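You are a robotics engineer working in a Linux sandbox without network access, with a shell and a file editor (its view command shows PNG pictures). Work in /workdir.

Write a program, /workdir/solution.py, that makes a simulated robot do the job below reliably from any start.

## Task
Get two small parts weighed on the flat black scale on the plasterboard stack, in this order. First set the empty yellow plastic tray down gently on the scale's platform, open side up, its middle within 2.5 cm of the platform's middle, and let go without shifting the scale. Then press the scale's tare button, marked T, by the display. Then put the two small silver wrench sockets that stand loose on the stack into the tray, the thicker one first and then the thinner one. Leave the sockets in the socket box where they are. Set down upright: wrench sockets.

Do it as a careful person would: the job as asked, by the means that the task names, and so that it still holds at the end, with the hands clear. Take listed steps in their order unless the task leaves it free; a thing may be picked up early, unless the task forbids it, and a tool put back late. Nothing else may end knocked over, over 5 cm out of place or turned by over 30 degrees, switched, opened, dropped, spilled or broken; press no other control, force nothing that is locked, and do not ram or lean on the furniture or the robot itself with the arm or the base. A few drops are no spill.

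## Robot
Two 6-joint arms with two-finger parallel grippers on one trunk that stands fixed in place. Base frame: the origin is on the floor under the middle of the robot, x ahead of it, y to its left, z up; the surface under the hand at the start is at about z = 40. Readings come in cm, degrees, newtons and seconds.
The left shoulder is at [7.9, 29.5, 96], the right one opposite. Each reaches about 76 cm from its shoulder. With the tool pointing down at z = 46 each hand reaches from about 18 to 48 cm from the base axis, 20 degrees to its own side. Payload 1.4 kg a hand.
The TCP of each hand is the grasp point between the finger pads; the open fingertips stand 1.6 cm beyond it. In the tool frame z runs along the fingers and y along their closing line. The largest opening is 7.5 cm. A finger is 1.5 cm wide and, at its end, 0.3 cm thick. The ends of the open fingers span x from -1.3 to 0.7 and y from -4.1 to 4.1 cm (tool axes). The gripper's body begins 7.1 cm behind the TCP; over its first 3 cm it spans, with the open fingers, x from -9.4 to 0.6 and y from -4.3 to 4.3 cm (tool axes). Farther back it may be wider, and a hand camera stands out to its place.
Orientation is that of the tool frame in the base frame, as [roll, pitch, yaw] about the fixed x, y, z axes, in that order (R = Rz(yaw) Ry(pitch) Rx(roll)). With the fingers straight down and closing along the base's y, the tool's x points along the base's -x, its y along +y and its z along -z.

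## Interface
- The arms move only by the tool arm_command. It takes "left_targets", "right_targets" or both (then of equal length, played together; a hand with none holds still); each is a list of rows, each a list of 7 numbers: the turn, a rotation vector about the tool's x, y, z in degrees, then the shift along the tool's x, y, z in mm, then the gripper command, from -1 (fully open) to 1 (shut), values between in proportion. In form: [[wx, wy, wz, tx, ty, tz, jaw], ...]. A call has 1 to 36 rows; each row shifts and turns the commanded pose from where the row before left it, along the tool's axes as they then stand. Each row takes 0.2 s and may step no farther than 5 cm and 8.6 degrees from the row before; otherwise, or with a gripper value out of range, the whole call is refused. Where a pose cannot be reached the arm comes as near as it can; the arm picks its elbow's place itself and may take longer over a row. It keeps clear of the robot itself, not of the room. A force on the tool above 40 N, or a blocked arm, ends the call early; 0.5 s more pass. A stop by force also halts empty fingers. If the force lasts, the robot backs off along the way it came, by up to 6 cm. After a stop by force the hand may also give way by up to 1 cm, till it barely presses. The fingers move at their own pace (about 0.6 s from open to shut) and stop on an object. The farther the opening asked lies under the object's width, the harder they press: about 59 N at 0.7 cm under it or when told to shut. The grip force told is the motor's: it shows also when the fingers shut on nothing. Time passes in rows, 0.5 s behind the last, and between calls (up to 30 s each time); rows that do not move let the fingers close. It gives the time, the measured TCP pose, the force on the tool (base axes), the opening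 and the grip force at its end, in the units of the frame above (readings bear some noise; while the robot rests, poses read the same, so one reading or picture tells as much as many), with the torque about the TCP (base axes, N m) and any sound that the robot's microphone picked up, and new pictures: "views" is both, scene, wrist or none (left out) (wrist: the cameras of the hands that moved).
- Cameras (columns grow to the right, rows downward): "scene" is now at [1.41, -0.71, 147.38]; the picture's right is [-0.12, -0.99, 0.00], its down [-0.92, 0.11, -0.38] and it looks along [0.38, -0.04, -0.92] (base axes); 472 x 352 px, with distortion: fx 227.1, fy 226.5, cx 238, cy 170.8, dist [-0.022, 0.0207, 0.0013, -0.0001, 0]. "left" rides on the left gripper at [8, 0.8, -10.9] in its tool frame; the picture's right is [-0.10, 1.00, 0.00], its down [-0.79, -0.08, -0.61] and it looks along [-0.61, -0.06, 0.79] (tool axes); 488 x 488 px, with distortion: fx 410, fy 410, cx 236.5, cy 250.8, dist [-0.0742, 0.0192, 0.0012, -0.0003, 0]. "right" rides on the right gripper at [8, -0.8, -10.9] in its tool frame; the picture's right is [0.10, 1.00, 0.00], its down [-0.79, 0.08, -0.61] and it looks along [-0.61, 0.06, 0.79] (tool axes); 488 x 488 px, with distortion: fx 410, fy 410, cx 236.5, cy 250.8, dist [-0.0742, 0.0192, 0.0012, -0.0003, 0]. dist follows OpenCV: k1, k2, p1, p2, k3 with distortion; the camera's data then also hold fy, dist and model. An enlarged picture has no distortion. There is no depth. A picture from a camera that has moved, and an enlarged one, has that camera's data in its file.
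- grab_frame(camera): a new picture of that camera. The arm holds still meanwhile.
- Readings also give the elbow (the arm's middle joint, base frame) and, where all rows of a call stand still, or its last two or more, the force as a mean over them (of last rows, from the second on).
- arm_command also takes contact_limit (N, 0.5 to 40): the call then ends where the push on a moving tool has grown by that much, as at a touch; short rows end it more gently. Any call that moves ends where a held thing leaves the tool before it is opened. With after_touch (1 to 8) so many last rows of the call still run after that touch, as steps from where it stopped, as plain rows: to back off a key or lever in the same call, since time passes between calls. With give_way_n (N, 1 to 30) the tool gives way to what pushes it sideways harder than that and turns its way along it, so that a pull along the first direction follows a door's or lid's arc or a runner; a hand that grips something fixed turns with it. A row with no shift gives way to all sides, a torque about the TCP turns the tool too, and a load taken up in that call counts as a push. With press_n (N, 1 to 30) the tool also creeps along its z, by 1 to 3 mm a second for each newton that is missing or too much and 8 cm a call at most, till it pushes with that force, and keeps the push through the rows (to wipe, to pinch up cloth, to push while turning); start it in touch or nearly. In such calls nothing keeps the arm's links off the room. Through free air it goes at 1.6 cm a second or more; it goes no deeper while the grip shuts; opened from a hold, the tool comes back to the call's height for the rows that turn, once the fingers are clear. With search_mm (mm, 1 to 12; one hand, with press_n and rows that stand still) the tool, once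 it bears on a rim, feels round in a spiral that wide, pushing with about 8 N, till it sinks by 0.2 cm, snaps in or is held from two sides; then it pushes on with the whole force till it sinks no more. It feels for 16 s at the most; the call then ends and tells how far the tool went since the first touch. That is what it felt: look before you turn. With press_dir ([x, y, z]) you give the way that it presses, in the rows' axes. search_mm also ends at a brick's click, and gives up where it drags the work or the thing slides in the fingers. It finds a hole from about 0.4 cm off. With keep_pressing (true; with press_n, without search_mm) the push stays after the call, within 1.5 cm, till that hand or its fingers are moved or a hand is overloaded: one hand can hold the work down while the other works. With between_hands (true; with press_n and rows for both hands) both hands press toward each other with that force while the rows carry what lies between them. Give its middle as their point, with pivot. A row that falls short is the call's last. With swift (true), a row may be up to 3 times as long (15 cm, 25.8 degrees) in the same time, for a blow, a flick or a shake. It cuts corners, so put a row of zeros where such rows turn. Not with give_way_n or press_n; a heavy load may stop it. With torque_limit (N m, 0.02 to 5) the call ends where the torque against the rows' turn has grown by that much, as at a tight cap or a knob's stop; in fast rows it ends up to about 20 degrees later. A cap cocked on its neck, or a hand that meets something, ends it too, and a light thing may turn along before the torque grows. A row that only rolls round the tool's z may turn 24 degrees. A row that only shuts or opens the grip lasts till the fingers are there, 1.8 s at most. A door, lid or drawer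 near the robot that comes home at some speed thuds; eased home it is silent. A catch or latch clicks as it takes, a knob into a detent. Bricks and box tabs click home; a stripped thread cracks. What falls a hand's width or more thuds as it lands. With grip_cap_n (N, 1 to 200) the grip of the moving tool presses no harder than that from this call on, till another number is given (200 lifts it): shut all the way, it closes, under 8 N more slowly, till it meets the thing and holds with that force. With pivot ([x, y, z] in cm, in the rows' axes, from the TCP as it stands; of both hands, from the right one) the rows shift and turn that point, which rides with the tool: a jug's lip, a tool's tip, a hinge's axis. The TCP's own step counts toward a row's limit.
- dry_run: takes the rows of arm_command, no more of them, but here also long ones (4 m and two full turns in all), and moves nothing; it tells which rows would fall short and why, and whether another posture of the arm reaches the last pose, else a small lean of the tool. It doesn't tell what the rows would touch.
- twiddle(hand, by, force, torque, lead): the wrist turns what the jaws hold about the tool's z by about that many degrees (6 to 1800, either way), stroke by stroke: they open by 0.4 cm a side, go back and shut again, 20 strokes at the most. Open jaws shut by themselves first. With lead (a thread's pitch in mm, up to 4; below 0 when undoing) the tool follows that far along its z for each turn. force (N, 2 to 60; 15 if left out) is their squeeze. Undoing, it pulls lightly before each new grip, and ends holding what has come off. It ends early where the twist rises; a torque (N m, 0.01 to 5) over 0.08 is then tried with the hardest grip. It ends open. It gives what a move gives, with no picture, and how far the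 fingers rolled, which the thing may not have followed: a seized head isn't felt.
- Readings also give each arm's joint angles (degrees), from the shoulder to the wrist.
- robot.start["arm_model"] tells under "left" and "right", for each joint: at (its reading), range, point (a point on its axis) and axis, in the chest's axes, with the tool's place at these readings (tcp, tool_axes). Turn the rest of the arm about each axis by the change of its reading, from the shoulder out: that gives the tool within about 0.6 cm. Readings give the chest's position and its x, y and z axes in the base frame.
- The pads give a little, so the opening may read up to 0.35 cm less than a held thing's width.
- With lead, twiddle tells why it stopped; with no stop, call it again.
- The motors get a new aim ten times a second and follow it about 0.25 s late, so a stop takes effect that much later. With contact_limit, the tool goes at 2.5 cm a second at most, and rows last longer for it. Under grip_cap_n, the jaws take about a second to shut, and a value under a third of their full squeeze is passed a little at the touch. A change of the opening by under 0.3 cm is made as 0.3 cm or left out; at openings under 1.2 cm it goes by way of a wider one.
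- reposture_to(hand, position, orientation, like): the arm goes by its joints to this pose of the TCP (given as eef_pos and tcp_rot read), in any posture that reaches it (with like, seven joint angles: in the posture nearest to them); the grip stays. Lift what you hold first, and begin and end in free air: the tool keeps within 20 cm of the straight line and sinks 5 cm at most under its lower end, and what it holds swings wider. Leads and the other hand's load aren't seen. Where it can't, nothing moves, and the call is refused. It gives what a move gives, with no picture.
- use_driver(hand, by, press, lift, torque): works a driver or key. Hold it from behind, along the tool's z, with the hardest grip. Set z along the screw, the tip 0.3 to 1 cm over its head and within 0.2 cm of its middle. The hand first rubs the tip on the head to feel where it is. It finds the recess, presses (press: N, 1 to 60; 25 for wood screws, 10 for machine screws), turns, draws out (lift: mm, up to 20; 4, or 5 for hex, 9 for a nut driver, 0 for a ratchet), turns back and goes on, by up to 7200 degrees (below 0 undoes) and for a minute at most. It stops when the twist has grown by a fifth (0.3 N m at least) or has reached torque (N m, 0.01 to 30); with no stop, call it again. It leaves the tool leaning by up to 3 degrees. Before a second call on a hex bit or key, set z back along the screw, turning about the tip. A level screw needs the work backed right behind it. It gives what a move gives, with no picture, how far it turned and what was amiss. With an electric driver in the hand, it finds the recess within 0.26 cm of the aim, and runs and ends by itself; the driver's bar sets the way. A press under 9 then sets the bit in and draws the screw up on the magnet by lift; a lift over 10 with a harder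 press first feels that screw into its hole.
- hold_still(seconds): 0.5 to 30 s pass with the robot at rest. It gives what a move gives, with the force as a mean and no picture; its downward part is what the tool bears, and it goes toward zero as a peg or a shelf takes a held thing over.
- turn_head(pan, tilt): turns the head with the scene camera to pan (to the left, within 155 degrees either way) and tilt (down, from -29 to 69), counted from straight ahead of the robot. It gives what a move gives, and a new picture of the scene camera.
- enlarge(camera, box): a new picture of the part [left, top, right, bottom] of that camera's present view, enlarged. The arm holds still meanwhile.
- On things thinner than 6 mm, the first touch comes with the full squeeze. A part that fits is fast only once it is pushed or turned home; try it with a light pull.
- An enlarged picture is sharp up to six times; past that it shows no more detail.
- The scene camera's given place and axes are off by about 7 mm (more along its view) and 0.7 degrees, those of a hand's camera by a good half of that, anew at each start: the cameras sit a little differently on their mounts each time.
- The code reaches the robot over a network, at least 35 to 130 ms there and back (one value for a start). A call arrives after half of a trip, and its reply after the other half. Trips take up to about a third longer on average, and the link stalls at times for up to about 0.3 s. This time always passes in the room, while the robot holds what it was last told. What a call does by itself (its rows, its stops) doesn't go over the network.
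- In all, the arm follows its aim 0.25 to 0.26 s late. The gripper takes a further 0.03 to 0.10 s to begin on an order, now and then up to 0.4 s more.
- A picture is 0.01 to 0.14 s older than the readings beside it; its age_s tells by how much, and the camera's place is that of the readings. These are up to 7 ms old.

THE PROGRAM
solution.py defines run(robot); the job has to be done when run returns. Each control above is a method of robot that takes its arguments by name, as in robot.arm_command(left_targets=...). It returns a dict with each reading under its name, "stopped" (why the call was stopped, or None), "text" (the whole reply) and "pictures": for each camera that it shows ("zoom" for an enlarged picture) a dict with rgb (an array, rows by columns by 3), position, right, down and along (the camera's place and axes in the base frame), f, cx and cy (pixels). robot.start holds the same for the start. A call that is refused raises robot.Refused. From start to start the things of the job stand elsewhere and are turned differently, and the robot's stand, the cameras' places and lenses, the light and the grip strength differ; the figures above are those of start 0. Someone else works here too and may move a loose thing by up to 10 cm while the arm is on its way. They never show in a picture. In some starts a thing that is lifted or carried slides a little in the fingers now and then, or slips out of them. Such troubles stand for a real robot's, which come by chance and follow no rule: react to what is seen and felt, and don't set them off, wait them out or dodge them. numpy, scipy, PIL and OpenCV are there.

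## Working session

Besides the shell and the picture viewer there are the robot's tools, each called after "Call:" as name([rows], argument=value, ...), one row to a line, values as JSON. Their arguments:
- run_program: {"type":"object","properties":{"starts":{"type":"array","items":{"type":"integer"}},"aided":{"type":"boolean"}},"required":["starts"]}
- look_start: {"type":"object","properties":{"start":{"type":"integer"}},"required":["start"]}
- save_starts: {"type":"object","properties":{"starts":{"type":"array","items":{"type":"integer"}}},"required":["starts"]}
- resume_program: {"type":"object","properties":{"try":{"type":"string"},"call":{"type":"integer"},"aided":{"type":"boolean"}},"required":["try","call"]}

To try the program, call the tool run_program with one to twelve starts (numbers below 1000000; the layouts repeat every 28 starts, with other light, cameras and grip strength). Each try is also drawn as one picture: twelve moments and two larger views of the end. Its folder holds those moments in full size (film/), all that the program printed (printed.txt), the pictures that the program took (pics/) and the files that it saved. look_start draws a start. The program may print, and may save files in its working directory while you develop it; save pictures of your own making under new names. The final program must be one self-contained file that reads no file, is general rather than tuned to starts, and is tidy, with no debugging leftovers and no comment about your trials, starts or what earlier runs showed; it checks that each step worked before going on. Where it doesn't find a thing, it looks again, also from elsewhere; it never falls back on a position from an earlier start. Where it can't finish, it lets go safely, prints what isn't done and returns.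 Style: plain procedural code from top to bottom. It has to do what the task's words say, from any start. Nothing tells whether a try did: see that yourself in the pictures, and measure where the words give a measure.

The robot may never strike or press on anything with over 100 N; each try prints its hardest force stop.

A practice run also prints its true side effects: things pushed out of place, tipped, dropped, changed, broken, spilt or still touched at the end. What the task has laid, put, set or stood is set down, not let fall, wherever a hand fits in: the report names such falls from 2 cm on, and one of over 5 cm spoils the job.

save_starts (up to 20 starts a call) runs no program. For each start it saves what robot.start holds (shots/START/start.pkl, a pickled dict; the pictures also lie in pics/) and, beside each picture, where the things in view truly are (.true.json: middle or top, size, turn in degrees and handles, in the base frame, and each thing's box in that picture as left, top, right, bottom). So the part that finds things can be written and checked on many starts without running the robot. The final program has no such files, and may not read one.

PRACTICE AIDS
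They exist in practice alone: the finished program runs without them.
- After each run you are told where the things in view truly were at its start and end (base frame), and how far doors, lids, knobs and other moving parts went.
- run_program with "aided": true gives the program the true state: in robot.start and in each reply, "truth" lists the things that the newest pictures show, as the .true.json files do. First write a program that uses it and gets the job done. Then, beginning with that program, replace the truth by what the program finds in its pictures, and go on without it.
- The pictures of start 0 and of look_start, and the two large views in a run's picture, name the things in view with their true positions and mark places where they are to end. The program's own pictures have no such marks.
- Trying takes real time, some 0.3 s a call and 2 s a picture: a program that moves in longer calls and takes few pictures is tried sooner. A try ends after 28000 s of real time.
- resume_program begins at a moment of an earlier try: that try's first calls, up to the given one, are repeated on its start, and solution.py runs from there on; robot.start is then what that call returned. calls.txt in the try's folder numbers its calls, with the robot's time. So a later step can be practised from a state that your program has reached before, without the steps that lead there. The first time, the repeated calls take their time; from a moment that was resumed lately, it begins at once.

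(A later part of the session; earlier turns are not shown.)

```bash
cd /workdir && ls && cat final.sh build.sh && wc -l src/* && cat runs/036_start206/out.txt | tail -80
```

```text
__pycache__
an1.py
an2.py
an3.py
an4.py
an5.py
an6.py
an7.py
an8.py
brief.sh
btn.pkl
build.sh
dbg.py
dev_last.py
dev_tail.py
final.sh
geo.py
holes.pkl
kin.py
lib.py
lib0.py
mm.py
mont.py
pics
pts.pkl
rims.pkl
runs
shots
show.sh
sock_data.py
solution.py
src
src_028
src_031
src_034
start0
summ.py
t_btn.py
t_btn2.py
t_cal.py
t_dither.py
t_err.py
t_find.py
t_head.py
t_head2.py
t_held.py
t_holes.py
t_holes2.py
t_lag.py
t_miss.py
t_mount.py
t_moved.py
t_panel.py
t_plan.py
t_reach.py
t_reach2.py
t_rim.py
t_rough.py
t_rows.py
t_show.py
t_sing.py
t_slack.py
t_slide.py
t_slide2.py
t_slide3.py
t_slide4.py
t_sock.py
t_spare.py
t_tilt.py
t_track.py
t_tray.py
t_truth.py
t_warm.py
tab.py
tab.txt
tips.pkl
v
#!/bin/bash
cd /workdir
cat src/a_base.py src/b_find.py src/c_tray.py src/d_sockets.py | grep -v "# DEV$" > solution.py
python -m py_compile solution.py && python -m pyflakes solution.py 2>/dev/null; wc -l solution.py
#!/bin/bash
cd /workdir
cat "$@" dbg.py dev_tail.py > solution.py
python -m py_compile solution.py
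  479 src/a_base.py
  208 src/b_find.py
  263 src/c_tray.py
  162 src/d_sockets.py
   21 src/x_body.py
   29 src/x_collect.py
   20 src/x_drop.py
   14 src/x_lag.py
   16 src/x_low.py
    3 src/x_only.py
    9 src/x_sdrop.py
    5 src/x_swap.py
   30 src/x_tray.py
 1259 total
[92] socket support 0.62 0.89 [1.3 2.3 0. ]
[92] at socket [ 0.04 -0.04  0.03] [0.06 0.12 0.03]
   .93 126.3 l 2 {'grip_cap_n': 200} [52.0, 18.83, 41.77] F [-1.1, -0.5, 1.6] w 2.46 50.8  
   .94 131.7 l 24  [51.5, 18.92, 49.4] F [4.1, -0.5, -4.7] w 2.46 50.6  
        miss [-0.49  0.09 -0.44] [-0.2  0.6  0.2]
[94] held [49.7  19.75 47.65] 2.46 ['TRUE']
   .95 134.5 l 11  [51.24, 6.59, 50.06] F [-3.7, 1.9, 3.8] w 2.46 51.6  
        miss [ 0.17 -0.09  0.19] [-0.3 -0.1  0.3]
[96] tray support [0.74 0.74 0.74 0.74]
[96] on tray ('err', [1.69, 0.99, -1.61], [2.0, 0.4, 1.5])
[96] held [49.35  7.43 48.26] 2.46 ['TRUE']
   .97 139.1 l 19  [51.3, 6.54, 45.2] F [-4.3, 3.3, 5.9] w 2.46 51.3  
        miss [ 0.11 -0.17  0.2 ] [-0.1 -0.2  0.3]
[97] held [49.4   7.34 43.4 ] 2.46 ['TRUE']
   .98 141.1 l 7  [50.49, 7.19, 44.16] F [1.0, 0.0, 2.4] w 2.46 51.9  
        miss [ 0.22 -0.02  0.16] [-0.3 -0.  -0.4]
[98] down [48.36  7.98 42.2 ] ['TRUE'] ['TRUE']
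   .99 142.2 l 2  [50.5, 7.16, 44.12] F [1.0, -0.3, -0.1] w 2.86 0.0  
   .100 143.6 l 2  [50.54, 7.19, 44.11] F [-0.2, -0.5, 1.3] w 3.56 0.1  
   .101 147.6 l 17  [50.31, 7.25, 49.28] F [3.7, -1.0, -5.0] w 3.56 0.1  
        miss [-0.23  0.06 -0.33] [-0.   0.1 -0.1]
   .102 149.8 l 8  [47.81, 7.02, 56.5] F [3.9, -2.6, -4.6] w 3.56 0.1  
        miss [-0.01 -0.2   0.03] [ 0.3 -0.4 -0.2]
   .103 153.4 l 15  [31.71, 43.93, 70.42] F [-0.2, -1.3, -0.8] w 3.56 0.1  
        miss [-0.05 -0.19  0.02] [ 0.4 -0.8 -0.4]
[104] tray in scale [-0.35 -1.34  0.  ] -0.1 ['TRUE']
[105] hole [48.7  8.  42.2] 1.74 0.75
[105] hole [49.2 13.8 42.2] 1.24 0.69
[105] hole [52.2 14.  42.2] 1.21 0.59
[106] hole [36.1 20.7 40. ] 1.62 0.78
[106] hole [50.2 14.1 40. ] 1.25 0.71
[106] loose [36.1 20.7 40. ] 1.62 1.99
[106] socket plan 0.8 0.4 left 41 0 [-0.5  2.5  0.4] -30
   .107 164.0 l 12  [36.66, 20.03, 56.05] F [0.7, 0.9, 2.7] w 3.56 0.0  
        miss [0.35 0.22 0.05] [-0.  -0.7  0.5]
   .108 165.4 l 4  [33.75, 19.85, 53.73] F [0.5, -0.2, 1.6] w 3.56 0.0  
        miss [-0.09  0.01 -0.03] [-0.3 -0.3 -0.3]
[109] socket support 0.92 0.89 [ 0.7  2.2 -0. ]
[109] socket [-0.44  0.51  0.47] ('err', [1.45, 0.45, -1.04], [2.0, 0.4, 1.5]) off [-3.5  -0.5  12.04]
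   .110 170.5 l 21  [37.44, 20.32, 48.43] F [0.2, 0.0, 3.0] w 3.56 0.0  
        miss [ 0.11 -0.02  0.03] [-0.2 -0.2 -0.3]
[111] socket support 0.8 0.97 [-0.2  3.7 -0. ]
[111] socket [ 0.11 -0.28 -0.71] ('err', [1.05, 0.74, -1.64], [2.0, 0.4, 1.5]) off [0.   0.26 6.74]
   .112 172.5 l 6  [37.67, 19.95, 44.68] F [-0.1, 0.6, 3.0] w 3.56 0.1  
        miss [ 0.23 -0.1  -0.02] [ 0.1 -0.5 -0. ]
[113] socket support 0.76 0.94 [-0.2  2.8 -0. ]
[113] socket [ 0.08 -0.07  0.01] ('err', [1.12, 0.81, -1.68], [2.0, 0.4, 1.5]) off [ 0.15 -0.03  2.97]
   .114 174.9 l 8  [37.71, 20.03, 41.64] F [-1.0, 0.4, 2.1] w 3.56 0.1  
        miss [ 0.19  0.04 -0.06] [-0.1 -0.2 -0. ]
[115] socket support 0.68 0.93 [-0.2  2.4 -0. ]
[115] at socket [0.01 0.09 0.01] [ 0.19  0.04 -0.06]
   .116 176.3 l 2 {'grip_cap_n': 200} [37.63, 20.03, 41.6] F [0.1, 0.1, 3.0] w 2.18 51.0  
   .117 181.0 l 20  [37.39, 20.29, 49.5] F [-0.6, -0.2, -6.2] w 2.18 50.5  
        miss [-0.23  0.26 -0.18] [-0.2  0.6  0.2]
[117] held [35.82 20.97 47.92] 2.18 ['TRUE']
   .118 187.8 l 31  [53.25, 3.18, 49.78] F [-4.0, 2.5, 4.3] w 2.18 50.8  
        miss [-0.04 -0.06  0.09] [-0.3  0.1 -0. ]
[119] tray support [0.85 0.86 0.86 0.89]
[119] on tray ('err', [1.36, 0.27, -1.77], [2.8, -1.0, 2.2])
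[119] held [51.81  4.14 48.09] 2.18 ['TRUE']
   .120 193.0 l 22  [53.73, 3.66, 44.81] F [-5.7, 3.3, 5.5] w 2.18 51.4  
        miss [-0.02  0.02 -0.04] [0.1 0.1 0. ]
[120] held [52.24  4.62 43.16] 2.18 ['TRUE']
   .121 194.8 l 6  [52.86, 3.98, 43.86] F [-0.3, 0.1, 2.6] w 2.18 51.4  
        miss [-0.05 -0.12  0.02] [0.1 0.2 0.1]
[121] down [51.43  5.06 42.2 ] ['TRUE'] ['TRUE']
   .122 196.0 l 2  [52.91, 4.0, 43.85] F [0.4, -0.3, 1.0] w 2.57 0.1  
   .123 197.2 l 2  [52.88, 3.95, 43.84] F [-1.0, 0.8, 3.1] w 3.28 0.2  
   .124 201.7 l 19  [52.74, 4.06, 49.09] F [4.0, -2.2, -5.4] w 3.28 0.1  
        miss [-0.14  0.11 -0.25] [ 0.1 -0.1  0.1]
   .125 204.3 l 10  [49.95, 5.64, 56.56] F [3.1, -1.3, -4.2] w 3.28 0.1  
        miss [ 0.07 -0.06  0.01] [ 0.  -0.5  0.1]
   .126 208.1 l 16  [31.45, 44.74, 70.05] F [0.2, -0.7, -2.6] w 3.28 0.1  
        miss [ 0.08 -0.1  -0.17] [ 0.7 -1.   0.1]
[127] tray in scale [-0.34 -1.34  0.  ] -0.1 ['TRUE']
[128] hole [48.7  8.  42.2] 1.77 0.78
[128] hole [49.2 13.8 42.2] 1.23 0.68
[128] hole [51.2  4.9 42.2] 1.51 0.7
[128] hole [51.2 13.7 42.2] 1.53 0.56
[128] Done: the tray stands on the tared scale with both sockets in it.
```

```bash
cd /workdir && cat runs/036_start206/out.txt | head -230 | tail -130
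```

```text
[54] button 0.94 ('err', [1.4, 0.94, -1.38], [3.1, 0.9, 2.2]) off [-0.27  0.1   2.77]
   .55 74.0 l 4  [48.42, 13.76, 44.18] F [-3.5, 1.7, 5.0] w 0.0 32.7  
        miss [-0.05  0.03 -0.03] [-0.2  0.3  0.1]
[56] tray support [1. 1. 1. 1.]
[56] on tray ('err', [1.55, 0.75, -1.54], [3.1, 1.0, 2.7])
[56] button 1.0 ('err', [1.56, 1.01, -1.59], [3.1, 1.0, 2.7]) off [-0.28  0.1   1.09]
   .57 76.0 l 6 {'press_n': 3, 'press_dir': ''} [48.43, 13.73, 43.21] F [-4.8, 0.7, 8.6] w 0.0 33.6  ['heard: click']
[57] pressed [-0.26  0.07  0.15] 1
   .58 78.0 l 7  [47.4, 14.04, 44.82] F [3.8, -1.9, -3.5] w 0.0 32.7  
        miss [-1.02  0.31 -1.35] [-0.3  0.8 -0. ]
   .59 80.6 l 10  [45.74, 15.0, 56.15] F [3.6, 0.0, -4.6] w 0.0 33.3  
        miss [ 0.01  0.01 -0.08] [ 0.3 -0.3 -0. ]
   .60 83.7 l 12  [31.52, 44.18, 70.39] F [1.3, -0.1, -2.0] w 0.0 33.5  
        miss [-0.11  0.04 -0.  ] [0.5 0.2 0. ]
[61] tray in scale [-0.39 -1.34  0.  ] -0.2 ['TRUE']
[61] display 1.13 2.85
[62] tray in scale [-0.37 -1.33  0.  ] -0.2 ['TRUE']
[63] hole [49.8 13.8 42.2] 1.23 0.71
[63] hole [51.5 13.7 42.2] 1.33 0.65
[64] hole [36.  20.7 40. ] 1.59 0.79
[64] hole [50.3 19.7 40. ] 1.84 0.75
[64] hole [50.8 14.1 40. ] 1.24 0.69
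[64] loose [36.  20.7 40. ] 1.59 1.99
[64] loose [50.3 19.7 40. ] 1.84 2.22
[64] socket plan 2.5 0.15 left 36 -30 [-4.   6.   0.4] 0
   .65 90.4 l 14  [49.66, 18.97, 55.84] F [-3.6, 1.3, 3.0] w 3.81 0.1  
        miss [-0.3   0.05 -0.11] [0.  0.6 0.3]
   .66 91.8 l 4  [47.76, 20.3, 53.75] F [-0.2, 0.1, 1.0] w 3.81 0.1  
        miss [-0.07  0.14  0.01] [0.1 0.  0.1]
[67] socket support 1.0 0.87 [0.3 3.8 0. ]
[67] socket [-0.26  1.07  0.35] ('err', [1.0, 0.15, -1.05], [3.1, 1.0, 2.7]) off [-3.17  1.02 12.16]
   .68 95.7 l 15  [50.87, 19.38, 47.85] F [-2.6, 0.7, 5.8] w 3.81 0.0  
        miss [-0.19  0.17 -0.17] [-0.   0.4  0.1]
[69] socket support 0.8 0.84 [1.  4.1 0. ]
[69] socket [ 0.44 -0.2  -0.55] ('err', [1.06, 0.15, -1.78], [3.1, 1.0, 2.7]) off [-0.63  0.37  6.38]
   .70 97.9 l 7  [51.38, 19.0, 44.38] F [-0.4, -0.2, 4.0] w 3.81 0.0  
        miss [-0.12 -0.01 -0.1 ] [ 0.1  0.  -0.1]
[71] socket support 0.5 0.71 [0.6 3.8 0. ]
[71] socket [ 0.14 -0.23  0.03] ('err', [1.26, 0.29, -1.9], [3.1, 1.0, 2.7]) off [-0.27  0.22  2.87]
   .72 99.1 l 2  [51.55, 18.92, 43.98] F [-2.9, 1.6, 5.3] w 3.81 0.0  
        miss [-0.1   0.14 -0.14] [-0.  -0.2 -0.1]
[73] socket support 0.44 0.37 [1.9 6.1 0.1]
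   .74 100.3 l 2  [51.63, 18.89, 43.98] F [-2.8, 0.6, 2.6] w 4.2 0.0  
   .75 101.3 l 2  [51.66, 18.86, 44.01] F [0.7, 0.8, 3.5] w 4.91 0.1  
   .76 104.5 l 13  [51.31, 18.99, 49.14] F [1.5, 0.3, -4.5] w 4.91 0.1  
        miss [-0.35  0.13 -0.37] [ 0.2  0.8 -0.1]
   .77 106.8 l 8  [48.77, 20.3, 57.11] F [1.4, -0.8, -3.3] w 4.91 0.0  
        miss [0.13 0.04 0.11] [-0.2 -0.2 -0.2]
   .78 110.0 l 13  [30.08, 44.97, 72.02] F [-0.7, -0.5, -3.0] w 4.91 0.0  
        miss [ 0.08 -0.03  0.02] [ 0.3 -0.5  0.3]
[79] tray in scale [-0.36 -1.33  0.  ] -0.2 ['TRUE']
[80] hole [49.8 13.8 42.2] 1.23 0.7
[80] hole [51.6 13.7 42.2] 1.33 0.65
[81] hole [36.1 20.7 40. ] 1.6 0.79
[81] hole [50.2 19.6 40. ] 1.77 0.74
[81] hole [50.8 14.  40. ] 1.25 0.7
[81] loose [36.1 20.7 40. ] 1.6 2.0
[81] loose [50.2 19.6 40. ] 1.77 2.21
[81] socket plan 3.2 0.4 left 30 0 [-3.5  5.5  0.4] 0
   .82 114.4 l 14  [48.27, 19.78, 57.04] F [-6.7, 2.6, 4.7] w 3.81 0.1  
        miss [-0.02  0.13  0.04] [-0.  -0.   0.6]
   .83 115.8 l 4  [45.92, 19.78, 54.71] F [0.0, 0.0, 2.8] w 3.81 0.0  
        miss [ 0.1   0.13 -0.06] [-0.   0.  -0.1]
[84] socket support 0.89 0.87 [ 1.6  2.8 -0. ]
[84] socket [ 1.77 -0.06 -0.6 ] ('err', [1.5, 0.06, -1.11], [0.0, 0.0, 0.0]) off [-5.59  0.19 12.99]
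   .85 118.8 l 10  [51.61, 19.5, 48.06] F [-1.7, -0.2, 3.6] w 3.81 0.0  
        miss [ 0.01 -0.09 -0.05] [-0.2  0.  -0.2]
[86] socket support 0.9 0.82 [ 1.4  3.3 -0. ]
[86] socket [ 0.3  -0.54 -0.42] ('err', [1.55, 0.6, -1.63], [0.0, 0.0, 0.0]) off [-0.29  0.44  6.37]
   .87 120.8 l 6  [51.88, 19.11, 44.62] F [-3.4, 1.4, 4.0] w 3.81 0.1  
        miss [-0.02  0.06 -0.07] [-0.2 -0.1 -0. ]
[88] socket support 0.84 0.8 [ 1.4  3.4 -0. ]
[88] socket [ 0.08 -0.32  0.01] ('err', [1.62, 0.92, -1.65], [0.0, 0.0, 0.0]) off [-0.09  0.38  2.92]
   .89 122.0 l 2  [51.88, 18.87, 44.25] F [-3.7, 1.1, 4.8] w 3.81 0.0  
        miss [-0.09  0.14 -0.04] [-0.1  0.2  0. ]
[90] socket support 0.69 0.84 [ 0.5  3.7 -0. ]
[90] socket [-0.04  0.    0.04] ('err', [1.61, 0.92, -1.59], [0.0, 0.0, 0.0]) off [-0.05  0.14  2.52]
   .91 124.8 l 10  [51.99, 18.85, 41.76] F [-3.2, 1.6, 5.3] w 3.81 0.1  
        miss [0.06 0.12 0.03] [-0.1  0.2  0. ]
[92] socket support 0.62 0.89 [1.3 2.3 0. ]
[92] at socket [ 0.04 -0.04  0.03] [0.06 0.12 0.03]
   .93 126.3 l 2 {'grip_cap_n': 200} [52.0, 18.83, 41.77] F [-1.1, -0.5, 1.6] w 2.46 50.8  
   .94 131.7 l 24  [51.5, 18.92, 49.4] F [4.1, -0.5, -4.7] w 2.46 50.6  
        miss [-0.49  0.09 -0.44] [-0.2  0.6  0.2]
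[94] held [49.7  19.75 47.65] 2.46 ['TRUE']
   .95 134.5 l 11  [51.24, 6.59, 50.06] F [-3.7, 1.9, 3.8] w 2.46 51.6  
        miss [ 0.17 -0.09  0.19] [-0.3 -0.1  0.3]
[96] tray support [0.74 0.74 0.74 0.74]
[96] on tray ('err', [1.69, 0.99, -1.61], [2.0, 0.4, 1.5])
[96] held [49.35  7.43 48.26] 2.46 ['TRUE']
   .97 139.1 l 19  [51.3, 6.54, 45.2] F [-4.3, 3.3, 5.9] w 2.46 51.3  
        miss [ 0.11 -0.17  0.2 ] [-0.1 -0.2  0.3]
[97] held [49.4   7.34 43.4 ] 2.46 ['TRUE']
   .98 141.1 l 7  [50.49, 7.19, 44.16] F [1.0, 0.0, 2.4] w 2.46 51.9  
        miss [ 0.22 -0.02  0.16] [-0.3 -0.  -0.4]
[98] down [48.36  7.98 42.2 ] ['TRUE'] ['TRUE']
   .99 142.2 l 2  [50.5, 7.16, 44.12] F [1.0, -0.3, -0.1] w 2.86 0.0  
   .100 143.6 l 2  [50.54, 7.19, 44.11] F [-0.2, -0.5, 1.3] w 3.56 0.1  
   .101 147.6 l 17  [50.31, 7.25, 49.28] F [3.7, -1.0, -5.0] w 3.56 0.1  
        miss [-0.23  0.06 -0.33] [-0.   0.1 -0.1]
   .102 149.8 l 8  [47.81, 7.02, 56.5] F [3.9, -2.6, -4.6] w 3.56 0.1  
        miss [-0.01 -0.2   0.03] [ 0.3 -0.4 -0.2]
   .103 153.4 l 15  [31.71, 43.93, 70.42] F [-0.2, -1.3, -0.8] w 3.56 0.1  
        miss [-0.05 -0.19  0.02] [ 0.4 -0.8 -0.4]
[104] tray in scale [-0.35 -1.34  0.  ] -0.1 ['TRUE']
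[105] hole [48.7  8.  42.2] 1.74 0.75
[105] hole [49.2 13.8 42.2] 1.24 0.69
[105] hole [52.2 14.  42.2] 1.21 0.59
[106] hole [36.1 20.7 40. ] 1.62 0.78
[106] hole [50.2 14.1 40. ] 1.25 0.71
[106] loose [36.1 20.7 40. ] 1.62 1.99
[106] socket plan 0.8 0.4 left 41 0 [-0.5  2.5  0.4] -30
   .107 164.0 l 12  [36.66, 20.03, 56.05] F [0.7, 0.9, 2.7] w 3.56 0.0  
        miss [0.35 0.22 0.05] [-0.  -0.7  0.5]
   .108 165.4 l 4  [33.75, 19.85, 53.73] F [0.5, -0.2, 1.6] w 3.56 0.0  
        miss [-0.09  0.01 -0.03] [-0.3 -0.3 -0.3]
[109] socket support 0.92 0.89 [ 0.7  2.2 -0. ]
[109] socket [-0.44  0.51  0.47] ('err', [1.45, 0.45, -1.04], [2.0, 0.4, 1.5]) off [-3.5  -0.5  12.04]
   .110 170.5 l 21  [37.44, 20.32, 48.43] F [0.2, 0.0, 3.0] w 3.56 0.0  
        miss [ 0.11 -0.02  0.03] [-0.2 -0.2 -0.3]
[111] socket support 0.8 0.97 [-0.2  3.7 -0. ]
[111] socket [ 0.11 -0.28 -0.71] ('err', [1.05, 0.74, -1.64], [2.0, 0.4, 1.5]) off [0.   0.26 6.74]
   .112 172.5 l 6  [37.67, 19.95, 44.68] F [-0.1, 0.6, 3.0] w 3.56 0.1  
        miss [ 0.23 -0.1  -0.02] [ 0.1 -0.5 -0. ]
[113] socket support 0.76 0.94 [-0.2  2.8 -0. ]
[113] socket [ 0.08 -0.07  0.01] ('err', [1.12, 0.81, -1.68], [2.0, 0.4, 1.5]) off [ 0.15 -0.03  2.97]
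   .114 174.9 l 8  [37.71, 20.03, 41.64] F [-1.0, 0.4, 2.1] w 3.56 0.1  
        miss [ 0.19  0.04 -0.06] [-0.1 -0.2 -0. ]
[115] socket support 0.68 0.93 [-0.2  2.4 -0. ]
[115] at socket [0.01 0.09 0.01] [ 0.19  0.04 -0.06]
```

```bash
cd /workdir && cat src/a_base.py
```

```text
"""Set the yellow tray on the scale, press tare, then stand the two loose sockets in the tray.

Lengths are in cm and angles in degrees. A "place" is a pair (position, rotation matrix) in the
base frame. The head camera finds the things; a hand's own camera guides the last centimetres,
because the arm's readings are only roughly true. Things are measured by fitting the outlines of
simple shapes to the pictures.
"""
import itertools

import cv2
import numpy as np
from scipy.optimize import lsq_linear
from scipy.spatial.transform import Rotation

UP = np.array([0.0, 0.0, 1.0])
BOARD = 40.0                            # height of the stack's top
ORIGIN = np.zeros(3), np.eye(3)
SIDE = {"left": 1, "right": -1}
JOINTS = [0, 1, 3, 4, 5, 6]             # the entries of the joint readings that move
BACKLASH = np.array([0.2, 0.7, 0.3, 0.35, 0.25, 0.2])   # how far each joint trails its command
SPARES = (4.0, 3.2, 2.5, 1.9, 1.4, 0.8, 0.0, -1.0)   # reach to keep in reserve: a stretched arm strays

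TRAY_HALF = np.array([7.0, 10.0])       # the tray's frame: middle of its underside, y lengthwise
TRAY_HEIGHT = 4.5
TRAY_FLOOR = 0.4
TRAY_SHIFT = np.array([-0.9, -1.45, 0.0])  # toward the robot and away from the button
NEAREST = 42.0                          # the tray is slid no nearer than this, for the stack's edge
PLATFORM = BOARD + 1.8                  # the scale's frame: middle of its platform, y to the display
SCALE_MIDDLE = np.array([0.0, 1.8])
SCALE_HALF = np.array([8.5, 11.0])
DISPLAY = np.array([0.0, 10.4, 0.0])
DISPLAY_HALF = np.array([3.0, 1.2])
BUTTON = np.array([-5.4, 10.4, 0.3])
SOCKET_HEIGHT = 2.6
SOCKET_WIDTHS = (2.6, 2.3)

FULL_OPENING = 7.5
FINGERTIP = np.array([0.6, 0.0, 1.65])  # in the tool frame: the corner that is lowest when the tool leans
PAD = np.array([-0.2, 0.0, 0.6])        # the point between the pads that goes on a socket's axis
# The outline of a finger as its camera sees it: (x, distance from the pad's face, z) in the tool frame.
FINGER = np.array([[0.6, 1.1, -1.9], [0.6, 0.7, -0.9], [0.6, 0.55, 0.0], [0.6, 0.27, 1.62],
                   [0.6, 0.0, 1.68], [-0.55, 0.0, 1.62], [-1.2, 0.0, 1.25], [-1.95, 0.0, 0.25]])


class Stuck(Exception):
    """A step that could not be done."""


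def give_up(reason):
    raise Stuck(reason)


# ---------------------------------------------------------------- geometry

def turn(vector):
    return cv2.Rodrigues(np.radians(np.asarray(vector, float)))[0]


def turn_vector(rotation):
    return Rotation.from_matrix(rotation).as_rotvec(degrees=True)


def yaw(angle):
    return turn([0, 0, angle])


def heading_of(vector):
    return np.degrees(np.arctan2(vector[1], vector[0]))


def tool_axes(heading, lean, sideways=0.0):
    """Fingers down, leaning toward the heading and to its left; the camera trails behind."""
    return yaw(heading) @ turn([sideways, 0, 0]) @ turn([0, -lean, 0]) @ np.diag([-1.0, 1.0, -1.0])


def outward(place, points):
    return np.asarray(points, float) @ place[1].T + place[0]


def inward(place, points):
    return (np.asarray(points, float) - place[0]) @ place[1]


def compose(frame, place):
    """A place that is given in a frame, in the base's terms."""
    return outward(frame, place[0]), frame[1] @ place[1]


def relative(frame, place):
    """A place in the terms of a frame."""
    return inward(frame, place[0]), frame[1].T @ place[1]


def shifted(place, shift):
    return place[0] + shift, place[1]


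def grid(*axes):
    return np.stack(np.meshgrid(*axes, indexing="ij"), -1).reshape(-1, len(axes))


def span(reach, step):
    return np.arange(-reach, reach + step / 2, step)


def slab(half, radius, z, middle=(0.0, 0.0)):
    """Points round a level rectangle with rounded corners."""
    angles = np.radians(np.linspace(0, 90, 9))
    inner = np.asarray(half, float) - radius
    arc = inner + radius * np.c_[np.cos(angles), np.sin(angles)]
    steps = np.linspace(0, 1, 6, endpoint=False)
    quarter = np.r_[arc, np.c_[np.full(6, half[0]), steps * inner[1]], np.c_[steps * inner[0], np.full(6, half[1])]]
    points = np.concatenate([quarter * signs for signs in itertools.product((1, -1), repeat=2)])
    return np.c_[points + middle[:2], np.full(len(points), z)]


def disc(width, z):
    return slab((width / 2, width / 2), width / 2, z)


# A shape is a list of convex parts: (points, 1 if the part is brighter than what is round it, else -1).
# Outlines more than 0.5 below a shape's origin are left out: shadows and reflections blur them.
TRAY_SHAPE = [(np.r_[slab(TRAY_HALF, 1.0, TRAY_HEIGHT), slab(TRAY_HALF - 0.1, 1.0, 0.5),
                     slab(TRAY_HALF - 0.5, 0.8, 0.0)], 1)]
PANEL_SHAPE = [(slab(DISPLAY_HALF, 0.0, 0.0, DISPLAY), 1),
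               (slab((0.38, 0.09), 0.0, BUTTON[2], BUTTON + [0, -0.38, 0]), 1),
               (slab((0.1, 0.46), 0.0, BUTTON[2], BUTTON), 1)]
SCALE_SHAPE = PANEL_SHAPE + [(np.r_[slab(SCALE_HALF - 0.13, 1.8, -0.1, SCALE_MIDDLE),
                                    slab(SCALE_HALF - 0.2, 1.8, -1.6, SCALE_MIDDLE)], -1)]


def socket_shape(width, lowest, margin):
    """A socket from that height up, grown by a margin, in a frame at the middle of its foot."""
    return [(np.r_[disc(width + 2 * margin, lowest - margin), disc(width + 2 * margin, SOCKET_HEIGHT - 0.12),
                   disc(width - 0.2, SOCKET_HEIGHT + margin)], 1)]


# ---------------------------------------------------------------- arms

def forward(arm, angles):
    """The tool's place at these joint angles, and how it shifts and turns with each of them."""
    frame, spins, pivots = (arm["chest"], np.eye(3)), [], []
    for axis, point, change in zip(arm["axis"], arm["point"], angles - arm["at"]):
        spins.append(frame[1] @ axis)
        pivots.append(outward(frame, point))
        turned = frame[1] @ turn(axis * change)
        frame = pivots[-1] - turned @ point, turned
    place = compose(frame, arm["tool"])
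    return place, np.r_[np.cross(spins, place[0] - np.array(pivots)).T, 15 * np.transpose(spins)]


def solve(arm, place, angles):
    """Joint angles, near the given ones, that bring the tool as near as can be to a place; and the miss in cm."""
    for _ in range(25):
        (position, rotation), slopes = forward(arm, angles)
        miss = np.r_[place[0] - position, 15 * cv2.Rodrigues(place[1] @ rotation.T)[0].ravel()]
        room = np.radians(np.clip([arm["low"] - angles, arm["high"] - angles], -25, 25))
        step = lsq_linear(np.r_[slopes, np.eye(6)], np.r_[miss, np.zeros(6)], room, method="bvls").x
        angles = angles + np.degrees(step)
        if np.abs(step).max() < 2e-4:
            break
    return angles, np.linalg.norm(miss)


def read_place(bot, hand):
    readings = bot["readings"]
    return (np.array(readings[hand + "_eef_pos"], float),
            Rotation.from_euler("xyz", readings[hand + "_tcp_rot"], degrees=True).as_matrix())


def read_angles(bot, hand):
    return solve(bot[hand], read_place(bot, hand), np.array(bot["readings"][hand + "_joint angles"])[JOINTS])[0]


def hand_place(bot, hand):
    """The tool's place as read, put right by the error that the cameras have found."""
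    return compose(read_place(bot, hand), bot[hand]["error"])


def align(bot, hand, seen, known):
    """Learn a hand's error from a thing that, going by the hand, is at seen, while it is known to be elsewhere."""
    bot[hand]["error"] = relative(read_place(bot, hand), compose(known, relative(seen, hand_place(bot, hand))))


def as_read(bot, hand, place):
    return compose(place, relative(bot[hand]["error"], ORIGIN))


def reachable(bot, hand, place, spare):
    """Whether the hand can take this place with so much reach to spare, or, below zero, to lack."""
    arm, goal = bot[hand], as_read(bot, hand, place)
    away = goal[0] - arm["shoulder"]
    return all(solve(arm, shifted(goal, extra * away / np.linalg.norm(away)), arm["at"])[1] < 0.05
               for extra in (spare, min(spare, 0)))


def opening_of(bot, hand):
    return bot["readings"][hand + "_grip_width"]


def play(bot, hand, rows, **options):
    """Run rows of six numbers with the present opening; tell whether they ran to their end."""
    arm = bot[hand]
    rows = [[float(value) for value in row] + [1 - 2 * arm["opening"] / FULL_OPENING] for row in rows]
    for first in range(0, len(rows), 36):
        bot["readings"] = bot["robot"].arm_command(**{hand + "_targets": rows[first:first + 36]}, **options)
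        if bot["readings"]["stopped"]:
            arm["command"] = read_angles(bot, hand)
            return False
    angles = read_angles(bot, hand)
    arm["command"] = angles + np.clip(arm["command"] - angles, -BACKLASH, BACKLASH)
    return True


def move(bot, hand, place, speed=2.5):
    """Go straight to a place at about so many cm a row, leading each joint by as much as it trails.

    Where the joints have to turn far for a short way, the move is slowed, or the arm would swing.
    A hand that is held up on its way down is taken back. Tells whether the move went well.
    """
    arm, start, angles = bot[hand], read_place(bot, hand), read_angles(bot, hand)
    goal = as_read(bot, hand, place)
    shift, spin = relative(start, goal)
    spin, sweep = turn_vector(spin), np.abs(solve(arm, goal, angles)[0] - angles).max()
    count = int(np.ceil(max(np.linalg.norm(shift) / speed, np.linalg.norm(spin) / min(2.5 * speed, 5.0),
                            sweep / max(1.5 * speed, 1.0), 2)))
    shares = (1 - np.cos(np.linspace(0, np.pi, count + 1))) / 2
    rows, first_command = [], arm["command"]
    commanded = forward(arm, first_command)[0]
    for share, stride in zip(shares[1:], np.diff(shares)):
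        before, angles = angles, solve(arm, compose(start, (share * shift, turn(share * spin))), angles)[0]
        arm["command"] = angles + BACKLASH * np.clip((angles - before) / stride / 0.12, -1, 1)
        last, commanded = commanded, forward(arm, arm["command"])[0]
        step = relative(last, commanded)
        row = np.r_[turn_vector(step[1]), 10 * step[0]]
        parts = int(max(np.linalg.norm(row[:3]) / 8.5, np.linalg.norm(row[3:]) / 49)) + 1
        rows += [row / parts] * parts
    if not play(bot, hand, rows):
        return False
    if read_place(bot, hand)[0][2] < commanded[0][2] + 3.2:
        return True
    print('held up')  # DEV
    arm["command"] = first_command
    play(bot, hand, -np.array(rows[::-1]))
    return False


def nudge(bot, hand, shift, speed=1.0):
    return move(bot, hand, shifted(hand_place(bot, hand), shift), speed)


def lower(bot, hand, place, speed):
    """Go down to a place, and once more if the arm has stopped well above it."""
    move(bot, hand, place, speed)
    if hand_place(bot, hand)[0][2] > place[0][2] + 1.0:
        move(bot, hand, place, speed)


def grip(bot, hand, opening, **options):
    bot[hand]["opening"] = float(np.clip(opening, 0, FULL_OPENING))
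    play(bot, hand, np.zeros((2, 6)), **options)
    return opening_of(bot, hand)


def press_down(bot, hand, force, rows=5):
    """Let the hand creep straight down until it bears on something with about that force."""
    direction = read_place(bot, hand)[1].T @ -UP
    play(bot, hand, np.zeros((rows, 6)), press_n=force, press_dir=[float(value) for value in direction])


def yielding(bot, hand, point):
    """The way that the hand gives for each cm that it is pushed up. A thing set down along it is not dragged."""
    away = point - bot[hand]["shoulder"]
    return np.r_[-away[2] * away[:2] / (away[:2] @ away[:2]), 1.0]


def retrace(bot, hand, trail):
    """Carry a thing back through the places that the hand has read on its way."""
    bot[hand]["error"] = ORIGIN
    for place in trail[::-1]:
        move(bot, hand, place, 0.8)


def overhead(place):
    """A waypoint above a place that is clear of the things on the stack and of the robot's shoulder."""
    position = place[0] - 5 * place[1][:, 2]
    return np.array([max(position[0], 34), position[1], max(place[0][2], BOARD + 17)]), place[1]


def park(bot, hand):
    """Rise clear of everything and wait at the side, out of the head camera's way."""
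    if hand_place(bot, hand)[0][2] < BOARD + 16:
        move(bot, hand, overhead(hand_place(bot, hand)), 2.0)
    move(bot, hand, (np.array([30, 45 * SIDE[hand], BOARD + 32]), tool_axes(0, 0)), 3.0)


# ---------------------------------------------------------------- pictures

def view_of(picture):
    """A picture without distortion, with its camera's place and lens."""
    lens = np.array([[picture["f"], 0, picture["cx"]], [0, picture.get("fy", picture["f"]), picture["cy"]], [0, 0, 1.0]])
    rgb = np.ascontiguousarray(picture["rgb"])
    if "dist" in picture:
        rgb = cv2.undistort(rgb, lens, np.array(picture["dist"], float))
    rotation = Rotation.from_matrix(np.transpose([picture["right"], picture["down"], picture["along"]])).as_matrix()
    return {"rgb": rgb.astype(np.float32), "lens": lens, "place": (np.array(picture["position"], float), rotation)}


def project(view, points):
    seen = inward(view["place"], points)
    return seen[..., :2] / np.maximum(seen[..., 2:], 0.1) * np.diag(view["lens"])[:2] + view["lens"][:2, 2]


def sample(image, pixels):
    flat = pixels.reshape(-1, 2).astype(np.float32)
    padded = np.resize(flat, (len(flat) // 1000 + 1, 1000, 2))
    values = cv2.remap(image, padded, None, cv2.INTER_LINEAR, borderMode=cv2.BORDER_REPLICATE)
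    return values.reshape(-1, *image.shape[2:])[:len(flat)].reshape(pixels.shape[:-1] + image.shape[2:])


def box_round(view, points):
    """The box of the picture's own proportions that holds these points, for an enlargement."""
    size = np.array(view["rgb"].shape[1::-1])
    pixels = project(view, points)
    half = size / 2 * np.clip((np.ptp(pixels, axis=0) / size).max(), 1 / 6, 1)
    middle = np.clip((pixels.min(0) + pixels.max(0)) / 2, half, size - half)
    return [int(value) for value in np.r_[middle - half, middle + half]]


def head_view(bot, middle, half):
    """An enlarged picture from the head of the square round a point."""
    box = box_round(bot["scene"], middle + np.c_[grid([-1, 1], [-1, 1]) * half, np.zeros(4)])
    view = view_of(bot["robot"].enlarge(camera="scene", box=box)["pictures"]["zoom"])
    return dict(view, place=compose(view["place"], (bot["head offset"] * UP, np.eye(3))))


def camera_place(bot, hand):
    return compose(hand_place(bot, hand), bot[hand]["mount"])


def hand_view(bot, hand, points=None):
    """A picture from a hand, enlarged round the points if any are given, with the fingers masked."""
    if points is None:
        view = view_of(bot["robot"].grab_frame(camera=hand)["pictures"][hand])
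    else:
        box = box_round(dict(bot[hand]["view"], place=camera_place(bot, hand)), points)
        view = view_of(bot["robot"].enlarge(camera=hand, box=box)["pictures"]["zoom"])
    view["place"] = camera_place(bot, hand)
    view["hidden"] = np.zeros(view["rgb"].shape[:2], np.uint8)
    bulk = np.r_[FINGER, [[0.6, 2.9, -5.5], [0.6, 0.0, -5.5], [-8.0, 0.0, -7.0], [-8.0, 2.9, -7.0]]]
    for side in (1, -1):
        corners = (bulk + [0, opening_of(bot, hand) / 2, 0]) * [1, side, 1]
        pixels = project(view, outward(hand_place(bot, hand), corners)).astype(np.int32)
        cv2.fillConvexPoly(view["hidden"], cv2.convexHull(pixels), 1)
    view["hidden"] = cv2.dilate(view["hidden"], np.ones((13, 13), np.uint8))
    return view


def top_view(view, image, middle, half, step):
    """The image as seen from straight above at the middle's height, and the point under each pixel."""
    xs, ys = span(half[0], step), span(half[1], step)
    points = (middle + grid(xs, ys, [0.0])).reshape(len(xs), len(ys), 3)
    return sample(image, project(view, points)), points


def blur(image, width):
    return cv2.GaussianBlur(image, (0, 0), width)


def lightness(view):
    return blur(np.log(view["rgb"].mean(2) + 12), 0.8)


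def yellowness(view):
    """From 0 on the board to 1 on the tray."""
    red, green, blue = cv2.split(blur(view["rgb"], 0.8))
    return np.clip(((np.minimum(red, green) - blue) / (red + green + blue + 20) - 0.08) / 0.14, 0, 1)


def glitter(view, level, gap):
    """From 0 on plain surfaces to 1 on edges so many times sharper than the grain, with gaps between them filled."""
    slopes = np.gradient(blur(lightness(view), 0.5))
    sharp = np.minimum(np.hypot(*slopes), np.hypot(*[slope - blur(slope, 4) for slope in slopes]))
    edges = np.clip(sharp / (level * max(0.004, float(np.median(sharp)))) - 0.5, 0, 1)
    brush = cv2.getStructuringElement(cv2.MORPH_ELLIPSE, (int(gap) | 1, int(gap) | 1))
    return blur(cv2.morphologyEx(edges, cv2.MORPH_CLOSE, brush), 0.8)


def outline(view, shape, place, spacing=4.0):
    """Visible points on the outlines of a shape's parts: in its frame, as pixels, and the way to the darker side."""
    found = []
    for corners, sign in shape:
        corners = corners[inward(view["place"], outward(place, corners))[:, 2] > 2]
        if len(corners) < 3:
            continue
        pixels = project(view, outward(place, corners))
        ring = cv2.convexHull(pixels.astype(np.float32), returnPoints=False)[:, 0]
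        edges = pixels[np.roll(ring, -1)] - pixels[ring]
        lengths = np.linalg.norm(edges, axis=1) + 1e-9
        marks = np.arange(0, lengths.sum(), max(spacing, lengths.sum() / 1500))
        index = np.searchsorted(np.cumsum(lengths), marks, side="right")
        share = ((np.cumsum(lengths)[index] - marks) / lengths[index])[:, None]
        points = share * corners[ring[index]] + (1 - share) * corners[np.roll(ring, -1)[index]]
        found.append(np.c_[points, sign * edges[index, ::-1] * [1, -1] / lengths[index, None]])
    found = np.concatenate(found) if found else np.zeros((0, 5))
    pixels = project(view, outward(place, found[:, :3]))
    keep = ((pixels > 6) & (pixels < np.array(view["rgb"].shape[1::-1]) - 7)).all(1) & (found[:, 2] > -0.5)
    if "hidden" in view:
        keep &= sample(view["hidden"], pixels) == 0
    return found[keep, :3], pixels[keep], found[keep, 3:]


def contrasts(view, image, shape, place, shifts, width, most):
    """For each shift of the shape, how well its outline parts bright from dark, from -1 to 1."""
    points, _, normals = outline(view, shape, place)
    if len(points) < 10:
        return np.zeros(len(shifts))
    every = len(points) // 80 + 1
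    pixels = project(view, outward(place, points[::every]) + shifts[:, None])
    across = width * normals[::every]
    return np.clip((sample(image, pixels - across) - sample(image, pixels + across)) / most, -1, 1).mean(1)


def seek(view, image, shape, place, shifts, width, most):
    return place[0] + shifts[contrasts(view, image, shape, place, shifts, width, most).argmax()], place[1]


def fit(view, image, shape, place, spread, reaches, least):
    """Move a shape until its outline lies on the image's edges.

    The spread tells how far it may shift along and turn about each base axis. The edges are
    sought within the given reaches (pixels), one after the other, and must be as steep as least.
    Returns the new place and the share of the visible outline that lies on an edge.
    """
    def moved(change):
        return place[0] + change[:3] * spread[:3], turn(change[3:] * spread[3:]) @ place[1]

    spread, change, support = np.array(spread, float), np.zeros(6), 0.0
    for reach in reaches:
        points, pixels, normals = outline(view, shape, moved(change))
        if len(points) < 12:
            return moved(change), 0.0
        steps = span(reach, 0.5)
        slopes = -2 * np.gradient(sample(image, pixels[:, None] + steps[:, None] * normals[:, None]), axis=1)
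        slopes = cv2.blur(slopes, (3, 1))
        edges = pixels + steps[(slopes * (1 - 0.4 * (steps / reach) ** 2)).argmax(1), None] * normals
        steep = slopes.max(1) > least

        def misses(trial):
            return ((project(view, outward(moved(trial), points)) - edges) * normals).sum(1)

        for _ in range(4):
            miss = misses(change)
            gains = np.transpose([(misses(change + 1e-3 * unit) - miss) / 1e-3 for unit in np.eye(6)])
            weights = steep / (1 + (miss / (0.3 * reach)) ** 2) / 9
            change = change - np.linalg.solve(gains.T * weights @ gains + np.eye(6), gains.T @ (weights * miss) + change)
        support = float(np.mean(steep & (np.abs(misses(change)) < 2.0)))
    return moved(change), support


def calibrate_mount(bot, hand, views):
    """Find where a hand's camera truly sits from the open fingers, which stay put in its pictures."""
    lights = [lightness(view) for view in views]
    line = np.concatenate([np.linspace(a, b, 6, endpoint=False) for a, b in zip(FINGER, FINGER[1:])])
    view = dict(views[0], place=bot[hand]["mount"])
    shift, worst = np.zeros(3), 0.0
    for reach, step in ((1.2, 0.1), (0.12, 0.02)):
        shifts = shift + grid(*[span(reach, step)] * 3)
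        scores = []
        for side in (1, -1):
            points = (line + [0, FULL_OPENING / 2, 0]) * [1, side, 1]
            along = np.gradient(project(view, points), axis=0)
            across = 1.5 * side * along[:, ::-1] * [-1, 1] / np.linalg.norm(along, axis=1, keepdims=True)
            pixels = project(view, points - shifts[:, None])
            steps = [np.tanh((sample(light, pixels + across) - sample(light, pixels - across)) / 0.6) for light in lights]
            scores.append(np.max(np.mean(steps, axis=2), axis=0))
        best = np.argmax(scores[0] + scores[1] - 0.01 * (shifts ** 2).sum(1))
        shift, worst = shifts[best], min(scores[0][best], scores[1][best])
    return shift, worst
```

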